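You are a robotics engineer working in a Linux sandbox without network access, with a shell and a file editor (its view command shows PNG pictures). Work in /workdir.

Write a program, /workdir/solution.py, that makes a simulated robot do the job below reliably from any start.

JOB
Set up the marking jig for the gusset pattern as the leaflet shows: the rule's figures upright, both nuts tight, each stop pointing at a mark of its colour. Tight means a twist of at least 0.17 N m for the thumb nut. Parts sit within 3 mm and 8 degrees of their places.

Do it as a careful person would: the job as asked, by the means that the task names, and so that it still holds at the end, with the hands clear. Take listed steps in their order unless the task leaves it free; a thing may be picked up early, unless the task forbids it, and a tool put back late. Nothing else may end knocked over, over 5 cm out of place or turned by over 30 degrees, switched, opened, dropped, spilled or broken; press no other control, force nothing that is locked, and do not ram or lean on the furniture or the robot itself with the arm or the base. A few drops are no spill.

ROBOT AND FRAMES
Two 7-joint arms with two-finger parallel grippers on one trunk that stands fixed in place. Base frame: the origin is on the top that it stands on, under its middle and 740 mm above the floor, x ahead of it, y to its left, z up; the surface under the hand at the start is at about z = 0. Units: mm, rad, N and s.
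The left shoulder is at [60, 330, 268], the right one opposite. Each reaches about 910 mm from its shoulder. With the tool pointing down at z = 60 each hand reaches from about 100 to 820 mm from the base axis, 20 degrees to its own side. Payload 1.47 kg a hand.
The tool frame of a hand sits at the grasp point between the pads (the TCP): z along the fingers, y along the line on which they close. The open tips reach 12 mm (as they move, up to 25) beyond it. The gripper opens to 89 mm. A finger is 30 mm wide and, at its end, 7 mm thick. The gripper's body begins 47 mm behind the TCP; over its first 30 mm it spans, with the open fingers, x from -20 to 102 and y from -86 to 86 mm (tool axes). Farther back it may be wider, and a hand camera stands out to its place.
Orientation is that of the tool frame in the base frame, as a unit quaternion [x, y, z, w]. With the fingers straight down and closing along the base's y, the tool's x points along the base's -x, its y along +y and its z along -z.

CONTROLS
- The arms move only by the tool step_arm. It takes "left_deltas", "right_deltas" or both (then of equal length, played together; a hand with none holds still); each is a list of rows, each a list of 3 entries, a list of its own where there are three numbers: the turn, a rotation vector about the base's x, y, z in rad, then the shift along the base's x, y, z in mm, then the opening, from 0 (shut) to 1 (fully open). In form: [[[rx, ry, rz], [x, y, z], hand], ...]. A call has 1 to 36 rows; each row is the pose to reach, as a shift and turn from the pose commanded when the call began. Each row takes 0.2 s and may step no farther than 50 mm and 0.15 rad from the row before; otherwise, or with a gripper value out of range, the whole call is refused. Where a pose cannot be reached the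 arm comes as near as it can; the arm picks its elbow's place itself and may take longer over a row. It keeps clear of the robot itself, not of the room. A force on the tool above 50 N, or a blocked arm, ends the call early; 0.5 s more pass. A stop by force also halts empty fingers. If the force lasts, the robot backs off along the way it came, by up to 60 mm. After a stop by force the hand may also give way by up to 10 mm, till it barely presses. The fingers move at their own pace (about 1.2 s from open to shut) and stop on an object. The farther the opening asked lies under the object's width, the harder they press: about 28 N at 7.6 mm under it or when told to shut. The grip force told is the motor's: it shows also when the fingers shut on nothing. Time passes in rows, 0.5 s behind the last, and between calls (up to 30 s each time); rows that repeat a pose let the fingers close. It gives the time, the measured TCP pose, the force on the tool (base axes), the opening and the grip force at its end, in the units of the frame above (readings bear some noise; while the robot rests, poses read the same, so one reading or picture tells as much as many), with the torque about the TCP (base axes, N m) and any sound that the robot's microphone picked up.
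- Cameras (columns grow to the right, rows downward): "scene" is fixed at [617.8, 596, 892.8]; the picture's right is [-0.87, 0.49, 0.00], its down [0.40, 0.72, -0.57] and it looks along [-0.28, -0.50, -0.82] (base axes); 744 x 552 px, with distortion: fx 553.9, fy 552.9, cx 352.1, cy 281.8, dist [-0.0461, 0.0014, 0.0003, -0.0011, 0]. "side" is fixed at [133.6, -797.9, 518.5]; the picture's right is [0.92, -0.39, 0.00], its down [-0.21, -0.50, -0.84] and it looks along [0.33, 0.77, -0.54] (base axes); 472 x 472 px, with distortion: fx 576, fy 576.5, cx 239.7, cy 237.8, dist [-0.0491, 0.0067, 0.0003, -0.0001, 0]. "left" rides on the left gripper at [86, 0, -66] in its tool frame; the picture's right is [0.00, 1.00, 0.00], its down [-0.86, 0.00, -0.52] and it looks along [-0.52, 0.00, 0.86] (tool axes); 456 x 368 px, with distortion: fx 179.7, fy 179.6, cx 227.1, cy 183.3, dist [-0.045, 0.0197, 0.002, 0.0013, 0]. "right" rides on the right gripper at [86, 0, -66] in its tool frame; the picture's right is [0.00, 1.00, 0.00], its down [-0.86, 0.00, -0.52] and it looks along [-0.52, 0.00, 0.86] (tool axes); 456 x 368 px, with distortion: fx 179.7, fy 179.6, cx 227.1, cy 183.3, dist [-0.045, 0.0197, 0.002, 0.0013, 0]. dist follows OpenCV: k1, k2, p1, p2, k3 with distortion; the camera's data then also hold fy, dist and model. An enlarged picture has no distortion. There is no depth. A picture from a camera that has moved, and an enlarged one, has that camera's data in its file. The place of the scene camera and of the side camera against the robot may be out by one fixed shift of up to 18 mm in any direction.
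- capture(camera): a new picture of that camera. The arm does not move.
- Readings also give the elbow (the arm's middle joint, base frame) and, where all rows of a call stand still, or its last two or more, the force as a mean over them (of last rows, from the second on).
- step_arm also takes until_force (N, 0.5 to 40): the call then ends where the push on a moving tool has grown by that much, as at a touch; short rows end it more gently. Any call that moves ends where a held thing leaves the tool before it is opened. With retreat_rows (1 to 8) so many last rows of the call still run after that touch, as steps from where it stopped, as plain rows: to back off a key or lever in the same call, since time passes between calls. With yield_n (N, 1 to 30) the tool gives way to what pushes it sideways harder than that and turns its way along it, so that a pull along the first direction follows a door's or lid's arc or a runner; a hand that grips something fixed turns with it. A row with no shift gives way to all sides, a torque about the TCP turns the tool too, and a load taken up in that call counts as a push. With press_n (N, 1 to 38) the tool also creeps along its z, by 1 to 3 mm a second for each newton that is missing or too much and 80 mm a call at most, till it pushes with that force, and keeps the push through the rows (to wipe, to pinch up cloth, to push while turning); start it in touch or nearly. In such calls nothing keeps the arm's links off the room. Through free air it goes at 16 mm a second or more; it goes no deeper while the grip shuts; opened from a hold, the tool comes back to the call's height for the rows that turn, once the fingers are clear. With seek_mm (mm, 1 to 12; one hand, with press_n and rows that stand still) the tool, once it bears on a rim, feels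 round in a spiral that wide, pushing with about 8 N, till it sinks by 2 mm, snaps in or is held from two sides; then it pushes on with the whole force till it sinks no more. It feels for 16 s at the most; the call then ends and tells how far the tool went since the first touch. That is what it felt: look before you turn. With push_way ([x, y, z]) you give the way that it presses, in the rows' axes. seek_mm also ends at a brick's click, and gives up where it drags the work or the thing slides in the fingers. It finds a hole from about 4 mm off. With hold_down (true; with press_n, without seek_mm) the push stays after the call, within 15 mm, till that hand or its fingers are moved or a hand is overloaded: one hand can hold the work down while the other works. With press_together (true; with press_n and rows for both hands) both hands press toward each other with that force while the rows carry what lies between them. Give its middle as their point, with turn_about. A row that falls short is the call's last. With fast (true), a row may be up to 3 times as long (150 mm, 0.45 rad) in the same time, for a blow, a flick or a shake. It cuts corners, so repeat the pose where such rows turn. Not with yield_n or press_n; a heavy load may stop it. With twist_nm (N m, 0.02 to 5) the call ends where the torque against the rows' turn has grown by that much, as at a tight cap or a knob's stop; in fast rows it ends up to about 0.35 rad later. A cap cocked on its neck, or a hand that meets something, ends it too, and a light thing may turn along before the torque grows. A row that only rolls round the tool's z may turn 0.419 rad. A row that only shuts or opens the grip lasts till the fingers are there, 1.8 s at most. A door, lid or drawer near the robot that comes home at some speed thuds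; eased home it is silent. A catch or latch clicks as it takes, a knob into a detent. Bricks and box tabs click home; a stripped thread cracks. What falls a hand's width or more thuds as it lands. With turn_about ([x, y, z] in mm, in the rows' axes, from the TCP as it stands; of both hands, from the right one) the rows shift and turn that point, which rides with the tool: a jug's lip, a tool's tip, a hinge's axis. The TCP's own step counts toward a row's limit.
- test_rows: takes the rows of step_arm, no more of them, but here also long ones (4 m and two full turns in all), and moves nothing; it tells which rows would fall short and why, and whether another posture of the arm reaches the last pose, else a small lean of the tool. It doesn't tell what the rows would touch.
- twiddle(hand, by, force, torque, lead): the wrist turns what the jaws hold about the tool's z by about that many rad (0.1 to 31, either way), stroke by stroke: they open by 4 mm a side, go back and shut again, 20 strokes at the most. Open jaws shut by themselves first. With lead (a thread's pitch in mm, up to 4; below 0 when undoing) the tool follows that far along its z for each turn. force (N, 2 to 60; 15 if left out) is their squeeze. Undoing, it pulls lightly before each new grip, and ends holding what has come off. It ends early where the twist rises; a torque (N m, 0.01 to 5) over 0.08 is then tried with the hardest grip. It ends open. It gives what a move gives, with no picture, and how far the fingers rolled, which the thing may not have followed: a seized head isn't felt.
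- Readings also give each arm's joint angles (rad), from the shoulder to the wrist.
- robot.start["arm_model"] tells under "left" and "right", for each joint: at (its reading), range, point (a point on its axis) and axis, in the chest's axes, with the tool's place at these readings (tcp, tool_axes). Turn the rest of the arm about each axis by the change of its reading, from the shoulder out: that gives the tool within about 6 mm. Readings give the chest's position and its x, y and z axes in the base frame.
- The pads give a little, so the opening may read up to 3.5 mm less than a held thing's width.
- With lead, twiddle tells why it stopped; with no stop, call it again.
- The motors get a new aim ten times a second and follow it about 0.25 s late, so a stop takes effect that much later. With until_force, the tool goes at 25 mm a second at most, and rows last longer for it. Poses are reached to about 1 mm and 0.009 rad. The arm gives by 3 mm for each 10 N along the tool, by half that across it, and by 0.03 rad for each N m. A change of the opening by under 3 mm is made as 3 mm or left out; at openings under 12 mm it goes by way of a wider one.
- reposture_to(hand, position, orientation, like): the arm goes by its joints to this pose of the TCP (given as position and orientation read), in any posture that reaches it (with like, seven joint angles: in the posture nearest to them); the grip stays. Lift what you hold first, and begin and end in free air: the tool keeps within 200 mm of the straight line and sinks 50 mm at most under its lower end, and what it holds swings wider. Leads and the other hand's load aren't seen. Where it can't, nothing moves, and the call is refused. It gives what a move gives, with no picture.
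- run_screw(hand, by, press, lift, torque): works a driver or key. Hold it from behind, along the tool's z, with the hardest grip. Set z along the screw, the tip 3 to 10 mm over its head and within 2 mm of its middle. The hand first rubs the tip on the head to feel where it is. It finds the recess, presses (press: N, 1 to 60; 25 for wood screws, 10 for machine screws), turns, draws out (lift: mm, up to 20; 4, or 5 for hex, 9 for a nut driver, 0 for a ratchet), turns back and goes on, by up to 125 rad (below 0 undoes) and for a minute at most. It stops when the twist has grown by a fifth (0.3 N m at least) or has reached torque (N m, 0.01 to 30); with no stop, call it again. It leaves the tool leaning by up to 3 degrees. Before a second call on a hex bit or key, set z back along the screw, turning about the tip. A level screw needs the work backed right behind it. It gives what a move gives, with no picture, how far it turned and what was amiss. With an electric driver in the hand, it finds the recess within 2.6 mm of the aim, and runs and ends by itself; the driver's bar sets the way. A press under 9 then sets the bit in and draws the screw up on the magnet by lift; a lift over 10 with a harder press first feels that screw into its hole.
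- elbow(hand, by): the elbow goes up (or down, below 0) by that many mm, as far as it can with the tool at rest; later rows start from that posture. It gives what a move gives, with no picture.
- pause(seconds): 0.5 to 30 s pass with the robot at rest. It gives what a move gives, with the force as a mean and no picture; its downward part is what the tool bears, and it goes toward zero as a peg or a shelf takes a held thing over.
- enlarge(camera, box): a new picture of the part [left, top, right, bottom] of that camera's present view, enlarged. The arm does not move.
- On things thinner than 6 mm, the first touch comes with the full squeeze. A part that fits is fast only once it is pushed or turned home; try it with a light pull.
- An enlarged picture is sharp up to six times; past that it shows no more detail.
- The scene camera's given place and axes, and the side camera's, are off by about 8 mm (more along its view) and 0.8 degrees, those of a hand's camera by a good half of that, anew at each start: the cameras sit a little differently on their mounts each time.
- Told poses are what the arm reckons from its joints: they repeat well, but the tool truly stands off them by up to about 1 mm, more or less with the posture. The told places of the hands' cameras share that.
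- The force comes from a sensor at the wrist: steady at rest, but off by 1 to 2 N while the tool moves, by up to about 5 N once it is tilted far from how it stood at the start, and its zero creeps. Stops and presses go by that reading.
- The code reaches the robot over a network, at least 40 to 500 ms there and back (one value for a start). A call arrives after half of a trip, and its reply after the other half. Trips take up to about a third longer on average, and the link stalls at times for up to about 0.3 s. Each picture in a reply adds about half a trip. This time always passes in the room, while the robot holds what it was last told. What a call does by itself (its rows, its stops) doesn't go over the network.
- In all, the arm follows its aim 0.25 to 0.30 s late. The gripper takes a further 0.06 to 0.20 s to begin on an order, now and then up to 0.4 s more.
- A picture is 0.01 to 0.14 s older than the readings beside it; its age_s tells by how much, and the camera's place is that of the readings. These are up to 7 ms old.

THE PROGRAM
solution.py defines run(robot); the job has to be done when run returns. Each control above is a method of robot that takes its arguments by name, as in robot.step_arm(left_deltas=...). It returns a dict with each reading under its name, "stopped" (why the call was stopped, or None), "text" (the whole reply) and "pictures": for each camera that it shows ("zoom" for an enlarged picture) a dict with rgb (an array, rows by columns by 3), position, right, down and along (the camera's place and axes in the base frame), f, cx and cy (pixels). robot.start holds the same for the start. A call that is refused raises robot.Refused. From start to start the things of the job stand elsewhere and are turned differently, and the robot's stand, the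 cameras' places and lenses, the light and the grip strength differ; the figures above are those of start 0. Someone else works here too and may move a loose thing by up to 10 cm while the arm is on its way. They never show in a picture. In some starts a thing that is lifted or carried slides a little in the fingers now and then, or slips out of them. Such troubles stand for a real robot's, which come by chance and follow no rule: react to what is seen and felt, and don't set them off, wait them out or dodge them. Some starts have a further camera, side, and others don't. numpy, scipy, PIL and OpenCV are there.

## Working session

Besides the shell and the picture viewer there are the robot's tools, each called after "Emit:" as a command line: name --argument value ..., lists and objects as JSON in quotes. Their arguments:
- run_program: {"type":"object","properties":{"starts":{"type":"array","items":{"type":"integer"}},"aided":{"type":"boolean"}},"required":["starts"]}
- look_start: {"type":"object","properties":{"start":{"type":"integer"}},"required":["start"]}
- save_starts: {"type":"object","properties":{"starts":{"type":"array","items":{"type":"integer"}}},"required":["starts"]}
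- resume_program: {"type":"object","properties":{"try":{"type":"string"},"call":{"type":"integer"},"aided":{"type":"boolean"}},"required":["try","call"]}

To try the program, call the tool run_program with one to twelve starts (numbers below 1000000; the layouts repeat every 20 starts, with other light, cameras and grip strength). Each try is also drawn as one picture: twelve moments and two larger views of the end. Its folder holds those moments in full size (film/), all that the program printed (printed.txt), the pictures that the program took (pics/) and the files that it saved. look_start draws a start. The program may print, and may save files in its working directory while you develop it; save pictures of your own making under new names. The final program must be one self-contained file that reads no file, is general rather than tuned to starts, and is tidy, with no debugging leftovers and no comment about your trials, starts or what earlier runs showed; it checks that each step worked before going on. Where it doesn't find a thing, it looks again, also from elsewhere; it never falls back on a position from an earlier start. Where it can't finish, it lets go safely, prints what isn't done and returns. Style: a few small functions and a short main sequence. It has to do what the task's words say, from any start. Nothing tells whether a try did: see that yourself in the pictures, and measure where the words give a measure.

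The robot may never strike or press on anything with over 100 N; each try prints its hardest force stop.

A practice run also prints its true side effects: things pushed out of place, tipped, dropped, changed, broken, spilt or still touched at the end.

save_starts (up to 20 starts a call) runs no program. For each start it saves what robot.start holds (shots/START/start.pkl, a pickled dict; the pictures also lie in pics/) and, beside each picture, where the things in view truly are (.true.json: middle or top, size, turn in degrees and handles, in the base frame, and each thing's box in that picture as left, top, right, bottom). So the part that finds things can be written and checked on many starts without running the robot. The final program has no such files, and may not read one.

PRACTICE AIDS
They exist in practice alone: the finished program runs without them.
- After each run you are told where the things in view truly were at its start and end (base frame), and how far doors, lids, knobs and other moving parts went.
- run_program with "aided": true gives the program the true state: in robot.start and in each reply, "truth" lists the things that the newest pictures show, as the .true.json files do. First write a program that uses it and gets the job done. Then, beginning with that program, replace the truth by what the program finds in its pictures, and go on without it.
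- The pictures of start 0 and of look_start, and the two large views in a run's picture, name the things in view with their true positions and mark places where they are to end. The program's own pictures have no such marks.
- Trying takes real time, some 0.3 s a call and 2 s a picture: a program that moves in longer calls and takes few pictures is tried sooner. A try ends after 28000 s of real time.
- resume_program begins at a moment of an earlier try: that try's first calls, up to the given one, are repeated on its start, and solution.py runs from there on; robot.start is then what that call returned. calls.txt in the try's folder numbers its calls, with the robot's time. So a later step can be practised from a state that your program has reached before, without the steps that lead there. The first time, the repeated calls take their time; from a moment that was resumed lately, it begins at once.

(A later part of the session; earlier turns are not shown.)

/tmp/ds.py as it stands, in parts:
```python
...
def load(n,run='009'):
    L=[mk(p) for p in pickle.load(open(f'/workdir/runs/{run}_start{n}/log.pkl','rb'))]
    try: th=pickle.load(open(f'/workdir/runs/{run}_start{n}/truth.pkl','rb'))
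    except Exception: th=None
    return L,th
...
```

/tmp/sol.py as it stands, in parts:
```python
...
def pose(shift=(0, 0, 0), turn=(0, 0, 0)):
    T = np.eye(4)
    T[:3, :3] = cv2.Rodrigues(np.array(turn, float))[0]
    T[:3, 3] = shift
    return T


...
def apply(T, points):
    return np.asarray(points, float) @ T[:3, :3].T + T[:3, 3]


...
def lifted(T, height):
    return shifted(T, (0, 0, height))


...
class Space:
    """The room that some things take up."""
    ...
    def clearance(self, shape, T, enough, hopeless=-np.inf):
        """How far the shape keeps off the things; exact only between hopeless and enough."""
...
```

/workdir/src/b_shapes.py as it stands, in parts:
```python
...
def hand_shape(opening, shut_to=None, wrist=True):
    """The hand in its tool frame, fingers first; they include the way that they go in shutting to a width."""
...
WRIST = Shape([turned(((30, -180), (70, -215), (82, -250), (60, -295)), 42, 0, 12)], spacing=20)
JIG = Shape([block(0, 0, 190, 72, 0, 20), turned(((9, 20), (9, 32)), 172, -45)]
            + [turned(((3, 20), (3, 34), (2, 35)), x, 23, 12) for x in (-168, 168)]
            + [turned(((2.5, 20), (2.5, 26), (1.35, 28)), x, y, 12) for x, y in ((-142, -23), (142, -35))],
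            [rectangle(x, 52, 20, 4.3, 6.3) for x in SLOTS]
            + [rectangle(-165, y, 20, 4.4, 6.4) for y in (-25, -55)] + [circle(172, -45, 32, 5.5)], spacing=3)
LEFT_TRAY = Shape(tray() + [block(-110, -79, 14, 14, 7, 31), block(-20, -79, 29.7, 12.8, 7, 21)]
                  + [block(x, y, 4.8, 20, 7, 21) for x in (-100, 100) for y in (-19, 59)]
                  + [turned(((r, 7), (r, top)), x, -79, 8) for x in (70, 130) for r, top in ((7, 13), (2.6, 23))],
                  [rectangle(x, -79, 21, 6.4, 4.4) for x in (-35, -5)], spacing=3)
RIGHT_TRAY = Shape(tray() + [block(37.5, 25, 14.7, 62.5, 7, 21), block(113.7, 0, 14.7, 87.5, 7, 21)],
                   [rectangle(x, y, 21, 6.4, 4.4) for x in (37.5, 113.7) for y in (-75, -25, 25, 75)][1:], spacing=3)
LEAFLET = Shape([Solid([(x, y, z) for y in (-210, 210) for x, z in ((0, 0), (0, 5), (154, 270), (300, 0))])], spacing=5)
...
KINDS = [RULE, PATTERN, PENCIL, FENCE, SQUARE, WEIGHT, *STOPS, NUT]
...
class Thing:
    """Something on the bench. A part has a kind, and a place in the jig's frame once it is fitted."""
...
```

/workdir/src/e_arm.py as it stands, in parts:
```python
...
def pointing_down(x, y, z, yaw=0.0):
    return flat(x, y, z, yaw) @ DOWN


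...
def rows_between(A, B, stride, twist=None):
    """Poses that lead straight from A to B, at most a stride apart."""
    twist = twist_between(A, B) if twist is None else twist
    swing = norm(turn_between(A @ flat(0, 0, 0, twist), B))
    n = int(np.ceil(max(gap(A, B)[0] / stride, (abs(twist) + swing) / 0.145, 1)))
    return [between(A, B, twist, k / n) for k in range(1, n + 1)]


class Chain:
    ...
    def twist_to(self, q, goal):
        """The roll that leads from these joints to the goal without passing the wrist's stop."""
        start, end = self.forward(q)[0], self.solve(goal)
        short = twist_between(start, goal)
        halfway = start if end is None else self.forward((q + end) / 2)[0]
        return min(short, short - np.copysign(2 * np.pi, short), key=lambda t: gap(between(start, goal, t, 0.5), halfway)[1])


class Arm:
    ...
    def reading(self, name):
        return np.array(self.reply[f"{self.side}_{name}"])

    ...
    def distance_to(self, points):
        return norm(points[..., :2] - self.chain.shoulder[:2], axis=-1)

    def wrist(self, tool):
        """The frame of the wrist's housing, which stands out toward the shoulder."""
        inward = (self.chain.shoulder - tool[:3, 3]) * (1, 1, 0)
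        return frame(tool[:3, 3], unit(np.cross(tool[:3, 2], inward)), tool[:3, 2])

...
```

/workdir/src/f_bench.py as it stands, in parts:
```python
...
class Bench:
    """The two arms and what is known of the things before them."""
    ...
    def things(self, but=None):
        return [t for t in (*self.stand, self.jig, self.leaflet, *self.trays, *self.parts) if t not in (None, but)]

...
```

```bash
cd /workdir; wc -l runs/015_start0/dev.txt; sed -n '175,400p' runs/015_start0/dev.txt | grep -v "see \|jig d" | cut -c1-220
```

```text
342 runs/015_start0/dev.txt
[ 429   1028]    grip 11.5 -> 20.0 22.1N F[ 1.  -0.1  0.3] at [ 494.2 -293.7   57.3] q[ 1.9 -0.7 -1.8  2.3 -0.9  0.9 -0.8]
[ 438   1041]    stop step_arm right stopped in row 9 (right hand): the force on the tool changed by as much as was asked; the commanded pose now l [451.8, 70.6, 66.0] [0.6, -0.7, 0.2] 
[ 439   1042]    feel short 10.4 at [451.3  71.   66.7] F[ 1.1 -2.3  1.3]
[ 446   1050]    stop step_arm right stopped in row 9 (right hand): the force on the tool changed by as much as was asked; the commanded pose now l [451.7, 70.3, 66.1] [0.7, -0.4, 0.1] 
[ 447   1051]    feel short 10.3 at [451.9  70.4  66.3] F[ 0.8 -0.2  0.4]
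[ 454   1059]    stop step_arm right stopped in row 9 (right hand): the force on the tool changed by as much as was asked; the commanded pose now l [452.0, 70.3, 65.6] [0.7, -0.2, 0.4] 
[ 455   1060]    feel short 10.2 at [452.1  70.3  65.9] F[ 0.6 -0.3  0.3]
[ 456   1062] TROUBLE in deliver the red stop does not go in
[ 459   1070]    stop step_arm right stopped in row 15 (right hand): the force on the tool changed by as much as was asked; the commanded pose now  [492.2, -293.3, 67.7] [2.4, 0.0, 0.8] 
[ 460   1071]    feel short 67.7 at [ 492.2 -293.3   67.7] F[2.6 0.2 1.2]
[ 461   1072]    grip 30.5 -> 30.0 0.2N F[0.9 0.2 0.4] at [ 492.2 -293.3   67.7] q[ 1.9 -0.7 -1.8  2.3 -0.9  0.9 -0.8]
[ 475   1097]    locate red stop at [ 489. -293.   29.] m0.84 [ 493.3 -293.6   21.2] yaw-93.4 up0.0 1.3s | err [-0.2 -0.3  0.1] tyaw -93.0 ttilt 0
[ 475   1097] searched; missing [] leaflet [545.  55.   0.] yaw-3.5 up0.0 trays ['[416.8 389.5   0. ] yaw-8.8 up0.0', '[ 3.779e+02 -3.120e+02  1.000e-01] yaw-3.1 up0.0']
[ 477   1097] LEG red stop right from [ 493.3 -293.6   21.2] yaw-93.4 up0.0 w19.5/30 gc0.3 lean10>10 str 0.1 0.0 tight 0.3 0.0 SEAT [452.6  71.4  20.7] yaw-90.2 up0.1 0.2s
[ 484   1115]    grip 11.5 -> 20.0 22.5N F[ 0.  -0.1  0.5] at [ 494.1 -297.7   58.7] q[ 1.8 -0.7 -1.8  2.3 -0.8  0.8 -1. ]
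[ 494   1130]    grip 30.5 -> 30.0 0.0N F[ 0.4 -0.3  0.6] at [451.8  68.4  57.9] q[ 3.  -0.8 -2.1  1.9 -0.8  0.8 -0.3]
[ 497   1134] PLACED red stop off 1.1
[ 499   1134] LEG red stop right from [ 515.4 -404.5   17.4] yaw176.6 up41.9 w19.5/30 gc0.5 lean22>20 str 0.8 0.0 tight 0.3 0.0 SEAT [452.6  -4.5  20.8] yaw-90.1 up0.0 0.4s
[ 506   1151]    grip 11.5 -> 20.0 22.7N F[ 0.7 -0.4  0.1] at [ 503.1 -404.5   52.4] q[ 1.8 -0.4 -2.2  2.5 -1.3  0.2  0.8]
[ 518   1168]    stop step_arm right stopped in row 9 (right hand): the force on the tool changed by as much as was asked; the commanded pose now l [451.5, 7.7, 63.4] [0.2, -2.5, -0.6] 
[ 519   1169]    feel short 10.2 at [451.4   7.7  63.4] F[ 0.1 -2.9 -0.8]
[ 526   1178]    stop step_arm right stopped in row 13 (right hand): the force on the tool changed by as much as was asked; the commanded pose now  [450.9, 7.7, 54.3] [0.9, -0.9, 0.8] 
[ 527   1179]    feel short 1.2 at [451.1   7.8  54.2] F[-0.2 -2.3  1.4]
[ 528   1181]    grip 30.5 -> 30.0 0.2N F[ 0.7  0.  -0.1] at [451.1   7.8  54.2] q[ 1.3  0.7 -0.6  1.8  0.1  1.  -0.9]
[ 531   1184] PLACED red stop off 0.7
[ 533   1184] LEG yellow stop right from [ 522.8 -256.2   18.9] yaw-72.5 up0.0 w19.5/30 gc0.2 lean0>0 str 0.0 0.0 tight 0.5 0.0 SEAT [452.3 122.2  19.8] yaw-90.1 up0.1 0.9s
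[ 540   1201]    grip 11.5 -> 20.0 22.7N F[0.8 0.5 0.2] at [ 525.4 -260.6   55. ] q[ 0.9  0.4 -0.7  2.2  0.4  0.7 -2. ]
[ 550   1216]    grip 30.5 -> 30.0 0.0N F[ 0.2 -0.1 -0.2] at [451.2 117.   55.2] q[ 1.3  0.7 -0.5  1.7  0.4  0.9 -1. ]
[ 553   1220] PLACED yellow stop off 0.9
[ 555   1220] LEG yellow stop right from [ 433.9 -370.8   15. ] yaw-131.5 up90.0 w19.5/30 gc1.5 lean50>40 str 0.0 0.3 tight 0.3 0.0 REST [206.3  83.9  12. ] yaw-30.0 up0.0 1.1s
[ 562   1239]    grip 11.5 -> 20.0 22.3N F[ 0.3 -0.6  1.5] at [ 457.7 -383.8   41.8] q[ 0.4  1.  -0.9  1.6  0.7  1.9 -0.2]
[ 569   1254]    stop step_arm right stopped in row 6 (right hand): the force on the tool changed by as much as was asked; the commanded pose now l [229.9, 69.6, 38.7] [0.5, -0.4, 1.5] 
[ 570   1256]    feel short 2.1 at [229.9  69.6  38.7] F[ 0.4 -0.4  1.4]
[ 571   1257]    grip 30.5 -> 30.0 0.0N F[ 0.4 -0.3  1.3] at [229.9  69.6  38.7] q[ 1.1  0.4 -0.2  2.3  1.   1.  -2.5]
[ 576   1261] LEG yellow stop right from [206.2  83.9  12.1] yaw-30.2 up0.2 w19.5/30 gc0.0 lean0>0 str 0.0 0.0 tight 0.5 0.0 SEAT [451.5 -55.9  20.1] yaw-90.1 up0.2 0.3s
[ 583   1276]    grip 11.5 -> 20.0 22.5N F[0.4 0.4 0.5] at [206.2  84.   49.1] q[ 1.3  0.2 -0.1  2.3  0.   0.6 -1.4]
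[ 592   1290]    stop step_arm right stopped in row 14 (right hand): the force on the tool changed by as much as was asked; the commanded pose now  [450.8, -54.8, 57.6] [1.1, -1.2, 0.6] 
[ 593   1292]    feel short 1.0 at [450.8 -54.8  57.6] F[ 0.7 -0.6  0.5]
[ 594   1293]    grip 30.5 -> 30.0 0.0N F[ 0.8 -0.3  0.1] at [450.8 -54.8  57.6] q[ 1.   0.3 -0.4  2.2  0.2  0.6 -1.1]
[ 597   1297] PLACED yellow stop off 0.4
[ 599   1297] LEG blue stop right from [ 419.5 -239.7   21.3] yaw-93.5 up0.0 w19.5/30 gc0.2 lean0>0 str 0.0 0.0 tight 0.5 0.0 SEAT [452.1  20.7  20. ] yaw-90.0 up0.2 1.1s
[ 606   1313]    grip 11.5 -> 20.0 22.1N F[0.6 0.4 0.5] at [ 420.8 -233.4   56.9] q[ 0.9  0.  -0.6  2.6  0.   0.5 -1.3]
[ 616   1328]    grip 30.5 -> 30.0 0.0N F[ 0.7  0.2 -0.2] at [450.9  28.8  55.1] q[ 1.1  0.5 -0.4  2.   0.2  0.7 -0.9]
[ 619   1332] PLACED blue stop off 0.6
[ 621   1332] LEG blue stop right from [ 519.7 -347.    19.2] yaw142.5 up0.0 w19.5/30 gc0.0 lean0>0 str 0.0 0.0 tight 0.5 0.0 SEAT [ 451.5 -106.2   20. ] yaw-90.1 up0.2 0.3s
[ 628   1349]    grip 11.5 -> 20.0 22.4N F[0.4 0.3 0.3] at [ 520.  -346.9   55. ] q[ 0.7  0.4 -0.7  2.3  0.4  0.7  0.3]
[ 637   1364]    stop step_arm right stopped in row 14 (right hand): the force on the tool changed by as much as was asked; the commanded pose now  [450.9, -106.0, 56.7] [0.7, -0.8, -0.6] 
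[ 638   1366]    feel short 1.5 at [ 451.3 -105.9   56.7] F[-0.5 -2.1  0.1]
[ 639   1367]    grip 30.5 -> 30.0 0.0N F[ 0.1  0.2 -0.2] at [ 451.3 -105.9   56.7] q[ 0.9  0.3 -0.4  2.3  0.1  0.6 -1.1]
[ 642   1371] PLACED blue stop off 0.6
[ 648   1382] LEG try square left from [ 252.7 -262.5    8.2] yaw-126.9 up0.0 w13.2/24 gc0.0 lean0>0 str 0.1 0.1 tight 0.3 0.0 SEAT [379.9 -17.2  22.2] yaw-90.0 up0.2 0.7s
[ 655   1400]    grip 5.2 -> 14.0 21.3N F[-0.3  0.2  0.1] at [ 267.5 -274.2   37.9] q[ 1.5  0.8 -0.4  1.4  0.3  0.9 -1.2]
[ 667   1415]    stop step_arm left stopped in row 6 (left hand): the force on the tool changed by as much as was asked; the commanded pose now li [398.1, -16.7, 53.2] [-0.3, 0.5, 0.2] 
[ 668   1416]    feel short 3.3 at [398.2 -17.   53.4] F[-0.4  0.   0.6]
[ 669   1418]    grip 24.2 -> 24.0 0.0N F[-0.1  0.1  0. ] at [398.2 -17.   53.4] q[ 1.4  0.4 -0.6  2.2  0.3  0.7 -1. ]
[ 672   1422] PLACED try square off 1.4
[ 674   1422] LEG weight left from [ 346.  -285.     7.6] yaw75.7 up0.0 w19.2/30 gc-0.0 lean0>0 str 0.0 0.0 tight 0.3 0.0 SEAT [372.7 105.1  22.6] yaw60.0 up0.2 2.1s
[ 681   1440]    grip 11.2 -> 18.8 28.0N F[-0.4  0.6  0.4] at [ 346.4 -285.3   56. ] q[ 1.4  1.  -0.4  1.2  0.4  1.1 -0.9]
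[ 690   1452]    stop step_arm left stopped in row 6 (left hand): the force on the tool changed by as much as was asked; the commanded pose now li [372.9, 104.0, 71.5] [-0.1, 0.4, -2.1] 
[ 691   1454]    feel short 1.6 at [373.1 103.9  71.6] F[-0.2  0.3 -2.1]
[ 692   1455]    grip 30.2 -> 30.0 0.0N F[-0.2  0.2 -0.1] at [373.1 103.9  71.6] q[ 1.3  0.  -0.7  2.5  0.   0.6 -1.5]
[ 695   1459] PLACED weight off 1.0
[ 697   1459] LEG weight left from [ 248.8 -348.     7.8] yaw28.8 up0.0 w19.2/30 gc-0.0 lean10>10 str 0.0 0.0 tight 0.3 0.0 SEAT [372.9 -88.   22.2] yaw165.1 up0.2 1.6s
[ 704   1476]    grip 11.2 -> 18.8 19.6N F[-0.2  0.2  0.2] at [ 251.5 -347.    56.1] q[ 1.4  1.  -0.2  1.   0.4  1.1 -1.6]
[ 714   1492]    grip 30.2 -> 30.0 0.0N F[-0.1  0.2 -0.2] at [370.2 -87.2  69. ] q[ 1.9  0.5 -0.9  2.1  0.6  0.6  0.3]
[ 717   1496] PLACED weight off 0.4
[ 717   1496] TROUBLE in go the left hand has no free way
[ 717   1496] TROUBLE in go the left hand has no free way
[ 717   1496] TROUBLE in go the left hand has no free way
[ 717   1496] TROUBLE in go the left hand has no free way
[ 717   1496] TROUBLE in go the left hand has no free way
[ 717   1496] TROUBLE in go the left hand has no free way
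[ 717   1496] TROUBLE in go the left hand has no free way
[ 717   1496] TROUBLE in go the left hand has no free way
[ 717   1496] TROUBLE in go the left hand has no free way
[ 717   1496] TROUBLE in go the left hand has no free way
[ 717   1496] TROUBLE in go the left hand has no free way
[ 717   1496] TROUBLE in go the left hand has no free way
[ 717   1496] TROUBLE in put_in_place the pencil could not be fitted
[ 717   1496] TROUBLE in go the left hand has no free way
```

```bash
cd /workdir; cat /tmp/ds.py; cat /tmp/p1.py; cat /tmp/sub.py; ls runs/015_start0 | head; tail -3 runs/015_start0/calls.txt | cut -c1-300
```

```text
import sys,pickle,os,time
for f in sorted(os.listdir('/workdir/src')):
    if f.endswith('.py') and f[0]<'z' and not f.startswith('y_'): exec(compile(open('/workdir/src/'+f).read(),'/workdir/src/'+f,'exec'))
NS=[0,2,3,4,5,6,7,8,10,11,14,18]
R=np.radians
def mk(p):
    v=View(dict(rgb=p['rgb'],f=p['f'],cx=p['cx'],cy=p['cy']),p['tool'],p['mount'],p['opening'],p.get('grey')); v.tag,v.hand=p['tag'],p['hand']; return v
def load(n,run='009'):
    L=[mk(p) for p in pickle.load(open(f'/workdir/runs/{run}_start{n}/log.pkl','rb'))]
    try: th=pickle.load(open(f'/workdir/runs/{run}_start{n}/truth.pkl','rb'))
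    except Exception: th=None
    return L,th
def sel(L,tag,hand=None): return [v for v in L if v.tag==tag and hand in(None,v.hand)]
def tpose(th,name):
    t=[t for t in th if name in t['name']][0]; return flat(*t['centre'][:2],0,R(t['yaw']))
def sheet(ims,cols=4,scale=1,out='/tmp/m.png'):
    h=max(i.shape[0] for i in ims); w=max(i.shape[1] for i in ims)
    ims=[cv2.copyMakeBorder(i,0,h-i.shape[0],0,w-i.shape[1],0) for i in ims]
    ims=ims+[np.zeros_like(ims[0])]*(-len(ims)%cols)
    o=np.vstack([np.hstack(ims[k:k+cols]) for k in range(0,len(ims),cols)])[...,::-1]
    cv2.imwrite(out,cv2.resize(o,None,fx=scale,fy=scale,interpolation=cv2.INTER_AREA))
def draw(v,items,text='',im=None):
    im=v.rgb.copy() if im is None else im
    for sh,T in items:
        idx,_=sh.visible(apply(inv(T),v.eye))
        for u in v.project(apply(T,sh.points[idx])).clip(-9,999): cv2.circle(im,tuple(np.round(u).astype(int).tolist()),1,(0,255,255),-1)
    cv2.putText(im,text,(4,18),0,0.6,(255,255,0),2)
    return im
def calload(n):
    L,th=load(n); CAL=pickle.load(open('/tmp/CAL.pkl','rb'))
    for v in L: v.mount=CAL[n,v.hand][1]
    for h in('left','right'):
        g=grey_of(sel(L,'survey',h))
        for v in L:
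            if v.hand==h: v.grey=g
    return L,th,CAL[n,'left'][0]
def ortho(v,F,xs,ys,z,S):
    U,V=np.meshgrid(np.arange(xs[0],xs[1],1/S),np.arange(ys[1],ys[0],-1/S)); px=v.project(apply(F,np.dstack([U,V,np.full_like(U,z)]))).astype('f4')
    return cv2.remap(v.rgb,px[...,0],px[...,1],cv2.INTER_CUBIC)
def grid(im,xs,ys,S,st=20):
    im=im.copy()
    for k in range(-400,401,st):
        c=(255,0,0) if k%100==0 else (0,255,255)
        for m in range(-400,401,st):
            cv2.circle(im,(int((k-xs[0])*S),int((ys[1]-m)*S)),2 if k%100==0 and m%100==0 else 1,(255,0,0) if k%100==0 or m%100==0 else (0,255,255),-1)
    return im
from scipy.spatial import cKDTree
class O:
    kind=None
    def __init__(s,shape,pose): s.shape,s.pose=shape,pose
def shapefit(make,g,keys,items,spread,reaches=(3,2,1.5,1,1,.7,.7),gs=1.5):
    for r in reaches:
        sh=make(g); tree=cKDTree(sh.points); dP=[]
        for k in keys:
            s2=make({**g,k:g[k]+.01}); j=cKDTree(np.c_[s2.points,abs(s2.tangents)]).query(np.c_[sh.points,abs(sh.tangents)])[1]
            d=(s2.points[j]-sh.points)/.01; d[norm(d,axis=1)>3]=0; dP.append(d)
        H=np.eye(len(keys))/gs**2; b=np.zeros(len(keys))
        for it in items:
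            it[0]=T=fit(sh,it[0],it[1],spread,it[2],reaches=(r,r)); rows=[]
            A=np.eye(4); A[:3,3]=apply(T,sh.centre)
            for v in it[1]:
                P,w,px,n=outline(sh,T,v,it[2])
                if len(P)<8: continue
                sc=v.f/norm(apply(T,P)-v.eye,axis=1); off,m=nearest_edges(v,px,n,max(1.5,r*sc.mean())); idx=tree.query(P)[1]
                cols=[apply(T,P+.01*d[idx]) for d in dP]+[apply(A@pose(e[:3],R(e[3:]))@inv(A)@T,P) for e in np.diag(spread)*.01]
                Jm=np.array([((v.project(c)-px)*n).sum(1)/.01/sc for c in cols]).T
                rows.append(np.c_[Jm,off/sc,w*m/(1+(off/sc/(r/3))**2)])
            M=np.vstack(rows); Jm,e,w=M[:,:-2],M[:,-2],M[:,-1]; Hh=(Jm.T*w)@Jm; bb=(Jm.T*w)@e; k=len(keys)
            K=Hh[:k,k:]@inv(Hh[k:,k:]+np.eye(6)); H+=Hh[:k,:k]-K@Hh[k:,:k]; b+=bb[:k]-K@bb[k:]
        for k,d in zip(keys,np.linalg.solve(H,b)): g[k]+=d
    print({k:round(float(g[k]),2) for k in keys},np.round([edge_match(sh,it[0],it[1],it[2]) for it in items],2))
    return make(g)
exec(open('/tmp/a3.py').read().split("if __name__")[0])
import sys
RES=pickle.load(open('/tmp/RES.pkl','rb'))
KK={k.name:k for k in KINDS}
class Mock:
    class Refused(Exception): pass
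    def __init__(s,n): s.start=pickle.load(open(f'/workdir/shots/{n}/start.pkl','rb'))
def mockplay(arm,poses,**o):
    arm.parked=False
    q=arm.chain.solve(poses[-1])
    if q is None: print('   !!',arm.side,poses[-1][:3,3].round()); q=arm.reading('joint angles')
    r=dict(arm.reply); r[arm.side+'_joint angles']=q; r[arm.side+'_width']=arm.asked; arm.reply=r; arm.pose=poses[-1]
    arm.rows=getattr(arm,'rows',0)+len(poses)
    return True
def mockre(arm,j):
    r=dict(arm.reply); r[arm.side+'_joint angles']=np.array(j); arm.reply=r
Arm.reposture=mockre; Arm.play=mockplay; Arm.can_play=lambda s,p:all(s.chain.solve(T) is not None for T in p[-3:])
def setup(n):
    L,th,J=calload(n); b=Bench(Mock(n))
    b.jig=Thing(JIG,J); b.trays=[Thing(LEFT_TRAY,TR[n,'left']),Thing(RIGHT_TRAY,TR[n,'right'])]; b.leaflet=Thing(LEAFLET,LF[n])
    b.top=find_table(plan_of(sel(L,'survey')))
    for r in RES:
        if r[0]==n: b.parts.append(Thing(KK[r[1]].shape,r[4],KK[r[1]]))
    for k,nm,z in((RULE,'inch rule',21),(PATTERN,'gusset',21)):
        b.parts.append(Thing(k.shape,lifted(tpose(th,nm),z),k))
    return b
def sim(n):
    b=setup(n); print('== start',n,b.jig.pose[:2,3].round(),round(np.degrees(yaw_of(b.jig.pose))))
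    jobs=[(RULE,flat(0,23,20)),(NUT,flat(-168,23,29)),(FENCE,flat(-165,-40,20)),(PATTERN,flat(0,-23,20))]
    jobs+=[(k,flat(25.4*(i-6),52,20)) for k,ii in zip(STOPS,((1,4,7),(2,9),(6,11))) for i in ii]
    jobs+=[(SQUARE,flat(38,-20.2,22)),(WEIGHT,flat(-85,-27,22)),(WEIGHT,flat(108,-27,22)),(PENCIL,flat(172,-45,20))]
    legs=0
    for kind,place in jobs:
        for it in range(6):
            t=time.time()
            try: leg=plan_move(b,kind,place,0)
            except Trouble as e: print('  XX',kind.name,e); break
            part=leg.take.part; g=leg.grasp; legs+=1
            print(f"  {part.kind.name:11s} {leg.arm.side[0]} up{np.degrees(np.arccos(part.pose[2,2].clip(-1,1))):4.0f} w{g.width:5.1f} gc{g.cost:.1f} lean{lean_of(leg.take.pose@g.pose):3.0f}>{lean_of(leg.give.pose@g.pose):3.0f} str {leg.take.strain(leg.arm):.1f} {leg.give.strain(leg.arm):.1f} tight {leg.take.tightness(g):.1f} {leg.give.tightness(g):.1f}",'SEAT' if leg.give.place is not None else f"rest {leg.give.pose[:3,3].round()} up{np.degrees(np.arccos(leg.give.pose[2,2].clip(-1,1))):.0f}",f"{time.time()-t:.1f}s")
            arm=leg.arm; arm.asked=g.opening
            try:
                travel(b,arm,lookout(leg.take.pose@g.pose)); arm.play([leg.take.pose@g.pose,lifted(leg.take.pose@g.pose,RISE)])
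                arm.part,arm.hold=part,inv(g.pose)
                travel(b,arm,lifted(leg.give.pose@g.pose,part.kind.entry+HOVER)); arm.play([leg.give.pose@g.pose,lookout(leg.give.pose@g.pose)])
            except Trouble as e: print('  XX',e)
            arm.part=None
            part.pose=leg.give.pose; part.moves+=1
            if leg.give.place is not None: part.place=place; break
    print('  legs',legs,'rows',[a.rows for a in b.arms])
if __name__=='__main__':
    for n in map(int,sys.argv[1:]): sim(n)
def sub(f,a,b):
    f='/workdir/src/'+f
    s=open(f).read(); assert s.count(a)==1,(f,a,s.count(a)); open(f,'w').write(s.replace(a,b))
calls.txt
dev.txt
film
film.png
log.pkl
pics
printed.txt
solution.py
715 1494.7 s step_arm
716 1496.4 s step_arm
717 1496.7 s enlarge
```

```bash
cd /workdir; grep -n "LEG\|grip\|feel short" runs/015_start0/dev.txt | sed -n '1,60p' | cut -c1-200
```

```text
24:[ 124    201] LEG rule left from [413.7 371.4  21.1] yaw-8.5 up0.0 w30.0/41 gc-0.0 lean0>0 str 0.1 0.1 tight 0.3 0.1 SEAT [423.   20.1  20. ] yaw-90.0 up0.0 0.3s
27:[ 131    218]    grip 28.0 -> 30.0 16.4N F[0.1 0.  0.3] at [413.5 371.   44.6] q[ 1.4 -0.3 -1.7  2.6 -0.6  0.6  0.2]
37:[ 144    238]    feel short 2.8 at [423.2  21.3  45.3] F[ 0.  -0.2  0.4]
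38:[ 145    240]    grip 41.0 -> 41.6 0.1N F[-0.1  0.2  0.1] at [423.2  21.3  45.3] q[ 1.6  0.5 -0.9  2.2  0.6  0.7 -1.3]
41:[ 150    244] LEG nut left from [474.1 301.7  12.5] yaw121.6 up0.0 w24.0/35 gc-0.0 lean0>0 str 0.0 0.0 tight 0.3 0.0 SEAT [423.1 187.9  29.4] yaw179.9 up0.1 1.3s
44:[ 157    261]    grip 16.0 -> 24.0 27.4N F[-0.2  0.   0.2] at [473.9 301.2  40.8] q[ 2.1 -0.4 -2.1  2.4 -0.6  0.6 -0.5]
50:[ 167    275]    feel short 1.9 at [422.4 187.7  56.6] F[-0.8  0.   0.8]
51:[ 168    276]    grip 35.0 -> 34.8 0.1N F[-0.1  0.3  0.1] at [422.4 187.7  56.6] q[ 1.5  0.2 -1.1  2.5  0.3  0.5  0.2]
74:[ 227    536]    grip 36.0 -> 35.6 0.0N F[ 0.  -0.1 -0.2] at [422.6 188.1  50.9] q[ 0.2  0.1  0.1  2.5 -0.   0.5  0.6]
76:[ 232    540] LEG nut left from [531.3 293.1  12.7] yaw-116.2 up0.0 w24.0/35 gc-0.0 lean0>0 str 0.0 0.0 tight 0.3 0.0 SEAT [ 423.5 -148.6   28.3] yaw-149.9 up0.1 0.6s
79:[ 239    556]    grip 16.0 -> 24.0 19.7N F[-0.1 -0.1  0.4] at [532.1 292.6  41.7] q[ 0.1  0.3  0.   2.2 -0.   0.6  1.2]
85:[ 249    571]    feel short 1.7 at [ 422.8 -147.9   58.3] F[-0.1  0.1  0.3]
86:[ 250    572]    grip 35.0 -> 34.8 0.1N F[-0.1 -0.1  0.1] at [ 422.8 -147.9   58.3] q[ 0.7  0.6  0.3  1.7 -0.2  0.9  1.6]
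110:[ 312    846]    grip 36.0 -> 36.0 0.1N F[-0.2 -0.1  0. ] at [ 423.9 -148.3   51.7] q[ 0.8  0.7  0.2  1.7 -0.1  0.8  0.7]
112:[ 317    850] LEG fence left from [385.1 315.   21.3] yaw-98.4 up0.0 w55.5/66 gc0.4 lean0>0 str 0.2 0.1 tight 0.3 0.0 SEAT [359.8 184.5  20.7] yaw90.1 up0.1 0.8s
115:[ 324    868]    grip 47.5 -> 56.0 27.4N F[-0.4  0.2  0.1] at [385.5 313.8  45.5] q[ 0.3 -0.1 -0.2  2.8 -0.1  0.5  1.5]
125:[ 340    889]    feel short 10.0 at [360.3 184.4  54.4] F[-0.3  0.4 -0.4]
135:[ 354    904]    feel short 0.8 at [359.5 184.6  45. ] F[-0.2 -0.1  0. ]
136:[ 355    906]    grip 66.5 -> 66.8 0.0N F[-0.3  0.1 -0.1] at [359.5 184.6  45. ] q[ 0.8 -0.1 -0.4  2.7 -0.1  0.5 -1. ]
139:[ 360    909] LEG pattern left from [425.6 448.3  21.9] yaw-8.5 up0.0 w58.0/69 gc-0.0 lean0>0 str 0.0 0.0 tight 0.0 0.3 SEAT [376.6  20.1  20.1] yaw-90.0 up0.1 0.3s
142:[ 367    926]    grip 56.5 -> 58.0 18.1N F[-0.5  0.1  0.9] at [427.1 447.9  41.9] q[ 0.3  0.1 -0.6  2.6  0.1  0.5 -0.6]
148:[ 375    941]    feel short 5.2 at [376.8  18.5  45. ] F[-0.7  0.4  0.5]
149:[ 376    943]    grip 69.0 -> 69.2 0.1N F[-0.5  0.1 -0.1] at [376.8  18.5  45. ] q[ 0.9  0.2 -0.2  2.3  0.1  0.6 -0.9]
153:[ 385    951] LEG red stop left from [ 416.8 -289.7   21.4] yaw-93.3 up0.0 w19.5/30 gc0.3 lean10>10 str 0.0 0.0 tight 0.3 0.0 SEAT [451.5 146.9  20.4] yaw-90.0 up0.1 1.2s
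156:[ 392    969]    grip 11.5 -> 20.0 27.8N F[-0.2  0.1  0.2] at [ 417.8 -285.4   58.6] q[ 1.   0.9  0.1  1.2  0.1  0.9 -0.6]
164:[ 405    986]    feel short 9.2 at [451.9 149.6  67.2] F[-0.4  0.  -0.1]
169:[ 413    996]    grip 30.5 -> 30.0 0.1N F[-0.3  0.  -0.1] at [452.  149.1  58. ] q[ 0.4  0.2 -0.   2.4  0.3  0.5 -1.5]
172:[ 422   1010] LEG red stop right from [ 492.6 -293.6   21.2] yaw-93.3 up0.0 w19.5/30 gc0.0 lean0>0 str 0.1 0.1 tight 0.5 0.0 SEAT [451.7  70.8  19.9] yaw-90.0 up0.1 0.3s
175:[ 429   1028]    grip 11.5 -> 20.0 22.1N F[ 1.  -0.1  0.3] at [ 494.2 -293.7   57.3] q[ 1.9 -0.7 -1.8  2.3 -0.9  0.9 -0.8]
181:[ 439   1042]    feel short 10.4 at [451.3  71.   66.7] F[ 1.1 -2.3  1.3]
187:[ 447   1051]    feel short 10.3 at [451.9  70.4  66.3] F[ 0.8 -0.2  0.4]
193:[ 455   1060]    feel short 10.2 at [452.1  70.3  65.9] F[ 0.6 -0.3  0.3]
196:[ 460   1071]    feel short 67.7 at [ 492.2 -293.3   67.7] F[2.6 0.2 1.2]
197:[ 461   1072]    grip 30.5 -> 30.0 0.2N F[0.9 0.2 0.4] at [ 492.2 -293.3   67.7] q[ 1.9 -0.7 -1.8  2.3 -0.9  0.9 -0.8]
200:[ 477   1097] LEG red stop right from [ 493.3 -293.6   21.2] yaw-93.4 up0.0 w19.5/30 gc0.3 lean10>10 str 0.1 0.0 tight 0.3 0.0 SEAT [452.6  71.4  20.7] yaw-90.2 up0.1 0.2s
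203:[ 484   1115]    grip 11.5 -> 20.0 22.5N F[ 0.  -0.1  0.5] at [ 494.1 -297.7   58.7] q[ 1.8 -0.7 -1.8  2.3 -0.8  0.8 -1. ]
208:[ 494   1130]    grip 30.5 -> 30.0 0.0N F[ 0.4 -0.3  0.6] at [451.8  68.4  57.9] q[ 3.  -0.8 -2.1  1.9 -0.8  0.8 -0.3]
211:[ 499   1134] LEG red stop right from [ 515.4 -404.5   17.4] yaw176.6 up41.9 w19.5/30 gc0.5 lean22>20 str 0.8 0.0 tight 0.3 0.0 SEAT [452.6  -4.5  20.8] yaw-90.1 up0.0 0.4s
214:[ 506   1151]    grip 11.5 -> 20.0 22.7N F[ 0.7 -0.4  0.1] at [ 503.1 -404.5   52.4] q[ 1.8 -0.4 -2.2  2.5 -1.3  0.2  0.8]
222:[ 519   1169]    feel short 10.2 at [451.4   7.7  63.4] F[ 0.1 -2.9 -0.8]
228:[ 527   1179]    feel short 1.2 at [451.1   7.8  54.2] F[-0.2 -2.3  1.4]
229:[ 528   1181]    grip 30.5 -> 30.0 0.2N F[ 0.7  0.  -0.1] at [451.1   7.8  54.2] q[ 1.3  0.7 -0.6  1.8  0.1  1.  -0.9]
232:[ 533   1184] LEG yellow stop right from [ 522.8 -256.2   18.9] yaw-72.5 up0.0 w19.5/30 gc0.2 lean0>0 str 0.0 0.0 tight 0.5 0.0 SEAT [452.3 122.2  19.8] yaw-90.1 up0.1 0.9s
235:[ 540   1201]    grip 11.5 -> 20.0 22.7N F[0.8 0.5 0.2] at [ 525.4 -260.6   55. ] q[ 0.9  0.4 -0.7  2.2  0.4  0.7 -2. ]
240:[ 550   1216]    grip 30.5 -> 30.0 0.0N F[ 0.2 -0.1 -0.2] at [451.2 117.   55.2] q[ 1.3  0.7 -0.5  1.7  0.4  0.9 -1. ]
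243:[ 555   1220] LEG yellow stop right from [ 433.9 -370.8   15. ] yaw-131.5 up90.0 w19.5/30 gc1.5 lean50>40 str 0.0 0.3 tight 0.3 0.0 REST [206.3  83.9  12. ] yaw-30.0 up0.0 1.1s
246:[ 562   1239]    grip 11.5 -> 20.0 22.3N F[ 0.3 -0.6  1.5] at [ 457.7 -383.8   41.8] q[ 0.4  1.  -0.9  1.6  0.7  1.9 -0.2]
250:[ 570   1256]    feel short 2.1 at [229.9  69.6  38.7] F[ 0.4 -0.4  1.4]
251:[ 571   1257]    grip 30.5 -> 30.0 0.0N F[ 0.4 -0.3  1.3] at [229.9  69.6  38.7] q[ 1.1  0.4 -0.2  2.3  1.   1.  -2.5]
253:[ 576   1261] LEG yellow stop right from [206.2  83.9  12.1] yaw-30.2 up0.2 w19.5/30 gc0.0 lean0>0 str 0.0 0.0 tight 0.5 0.0 SEAT [451.5 -55.9  20.1] yaw-90.1 up0.2 0.3s
256:[ 583   1276]    grip 11.5 -> 20.0 22.5N F[0.4 0.4 0.5] at [206.2  84.   49.1] q[ 1.3  0.2 -0.1  2.3  0.   0.6 -1.4]
262:[ 593   1292]    feel short 1.0 at [450.8 -54.8  57.6] F[ 0.7 -0.6  0.5]
263:[ 594   1293]    grip 30.5 -> 30.0 0.0N F[ 0.8 -0.3  0.1] at [450.8 -54.8  57.6] q[ 1.   0.3 -0.4  2.2  0.2  0.6 -1.1]
266:[ 599   1297] LEG blue stop right from [ 419.5 -239.7   21.3] yaw-93.5 up0.0 w19.5/30 gc0.2 lean0>0 str 0.0 0.0 tight 0.5 0.0 SEAT [452.1  20.7  20. ] yaw-90.0 up0.2 1.1s
269:[ 606   1313]    grip 11.5 -> 20.0 22.1N F[0.6 0.4 0.5] at [ 420.8 -233.4   56.9] q[ 0.9  0.  -0.6  2.6  0.   0.5 -1.3]
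274:[ 616   1328]    grip 30.5 -> 30.0 0.0N F[ 0.7  0.2 -0.2] at [450.9  28.8  55.1] q[ 1.1  0.5 -0.4  2.   0.2  0.7 -0.9]
277:[ 621   1332] LEG blue stop right from [ 519.7 -347.    19.2] yaw142.5 up0.0 w19.5/30 gc0.0 lean0>0 str 0.0 0.0 tight 0.5 0.0 SEAT [ 451.5 -106.2   20. ] yaw-90.1 up0.2 0.3s
280:[ 628   1349]    grip 11.5 -> 20.0 22.4N F[0.4 0.3 0.3] at [ 520.  -346.9   55. ] q[ 0.7  0.4 -0.7  2.3  0.4  0.7  0.3]
286:[ 638   1366]    feel short 1.5 at [ 451.3 -105.9   56.7] F[-0.5 -2.1  0.1]
287:[ 639   1367]    grip 30.5 -> 30.0 0.0N F[ 0.1  0.2 -0.2] at [ 451.3 -105.9   56.7] q[ 0.9  0.3 -0.4  2.3  0.1  0.6 -1.1]
```

```bash
cd /workdir; export OMP_NUM_THREADS=1 OPENBLAS_NUM_THREADS=1
cat > /tmp/r1.py <<'E'
exec(open('/tmp/ds.py').read())
KK={k.name:k for k in KINDS}
class Mock:
    class Refused(Exception): pass
    def __init__(s,n): s.start=pickle.load(open(f'/workdir/shots/{n}/start.pkl','rb'))
def bench_at(run,n,call):
    LOG=pickle.load(open(f'/workdir/runs/{run}_start{n}/log.pkl','rb'))
    st=[e for e in LOG if e[0]=='state' and e[1]<=call][-1]
    b=Bench(Mock(n%20 if not os.path.exists(f'/workdir/shots/{n}') else n)); s=st[2]; b.top=st[3]
    b.jig=Thing(JIG,s[2][1]); b.leaflet=Thing(LEAFLET,s[3][1]); b.trays=[Thing(LEFT_TRAY,s[4][1]),Thing(RIGHT_TRAY,s[5][1])]
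    b.parts=[Thing(KK[k].shape,T,KK[k],pl) for k,T,pl in s[6:]]
    return b,LOG
if __name__=='__main__':
    b,LOG=bench_at('015',0,717)
    v=[e for e in LOG if e[0]=='refit'][-1][4][-1]
    arm=b.arms[0]; arm.pose=v['tool']; print(arm.pose.round(2))
    arm.reply=dict(arm.reply); arm.reply['left_joint angles']=[1.9,.5,-.9,2.1,.6,.6,.3]
    goal=pointing_down(290,600,280,np.radians(230))
    tw=arm.chain.twist_to(arm.reading('joint angles'),goal); print(tw)
    space=Space(b.things()); hand=hand_shape(90)
    for T in [arm.pose,goal]+rows_between(lifted(arm.pose,100),goal,48,tw):
        print(T[:3,3].round(),round(space.clearance(hand,T,30),1),round(space.clearance(WRIST,arm.wrist(T),30),1),round((arm.distance_to(apply(T,(0,0,-250)))-200)/4,1))
E
python /tmp/r1.py
```

```text
[[ 9.5000e-01 -2.6000e-01  1.7000e-01  3.6120e+02]
 [-2.6000e-01 -9.7000e-01 -5.0000e-02 -8.4410e+01]
 [ 1.8000e-01  0.0000e+00 -9.8000e-01  1.8338e+02]
 [ 0.0000e+00  0.0000e+00  0.0000e+00  1.0000e+00]]
-1.1927791204172575
[361. -84. 183.] 30 30 69.6
[290. 600. 280.] 30 30 38.6
[356. -39. 283.] 30 30 60.0
[352.   7. 283.] 30 30 50.8
[347.  52. 283.] 30 30 42.1
[342.  98. 282.] 30 30 33.9
[337. 144. 282.] 30 30 26.5
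[333. 189. 282.] 30 30 20.2
[328. 235. 282.] 30 30 15.1
[323. 281. 282.] 30 30 11.8
[318. 326. 281.] 30 30 10.3
[314. 372. 281.] 30 30 10.9
[309. 417. 281.] 30 30 13.6
[304. 463. 281.] 30 30 18.0
[299. 509. 280.] 30 30 23.8
[295. 554. 280.] 30 30 30.8
[290. 600. 280.] 30 30 38.6
```

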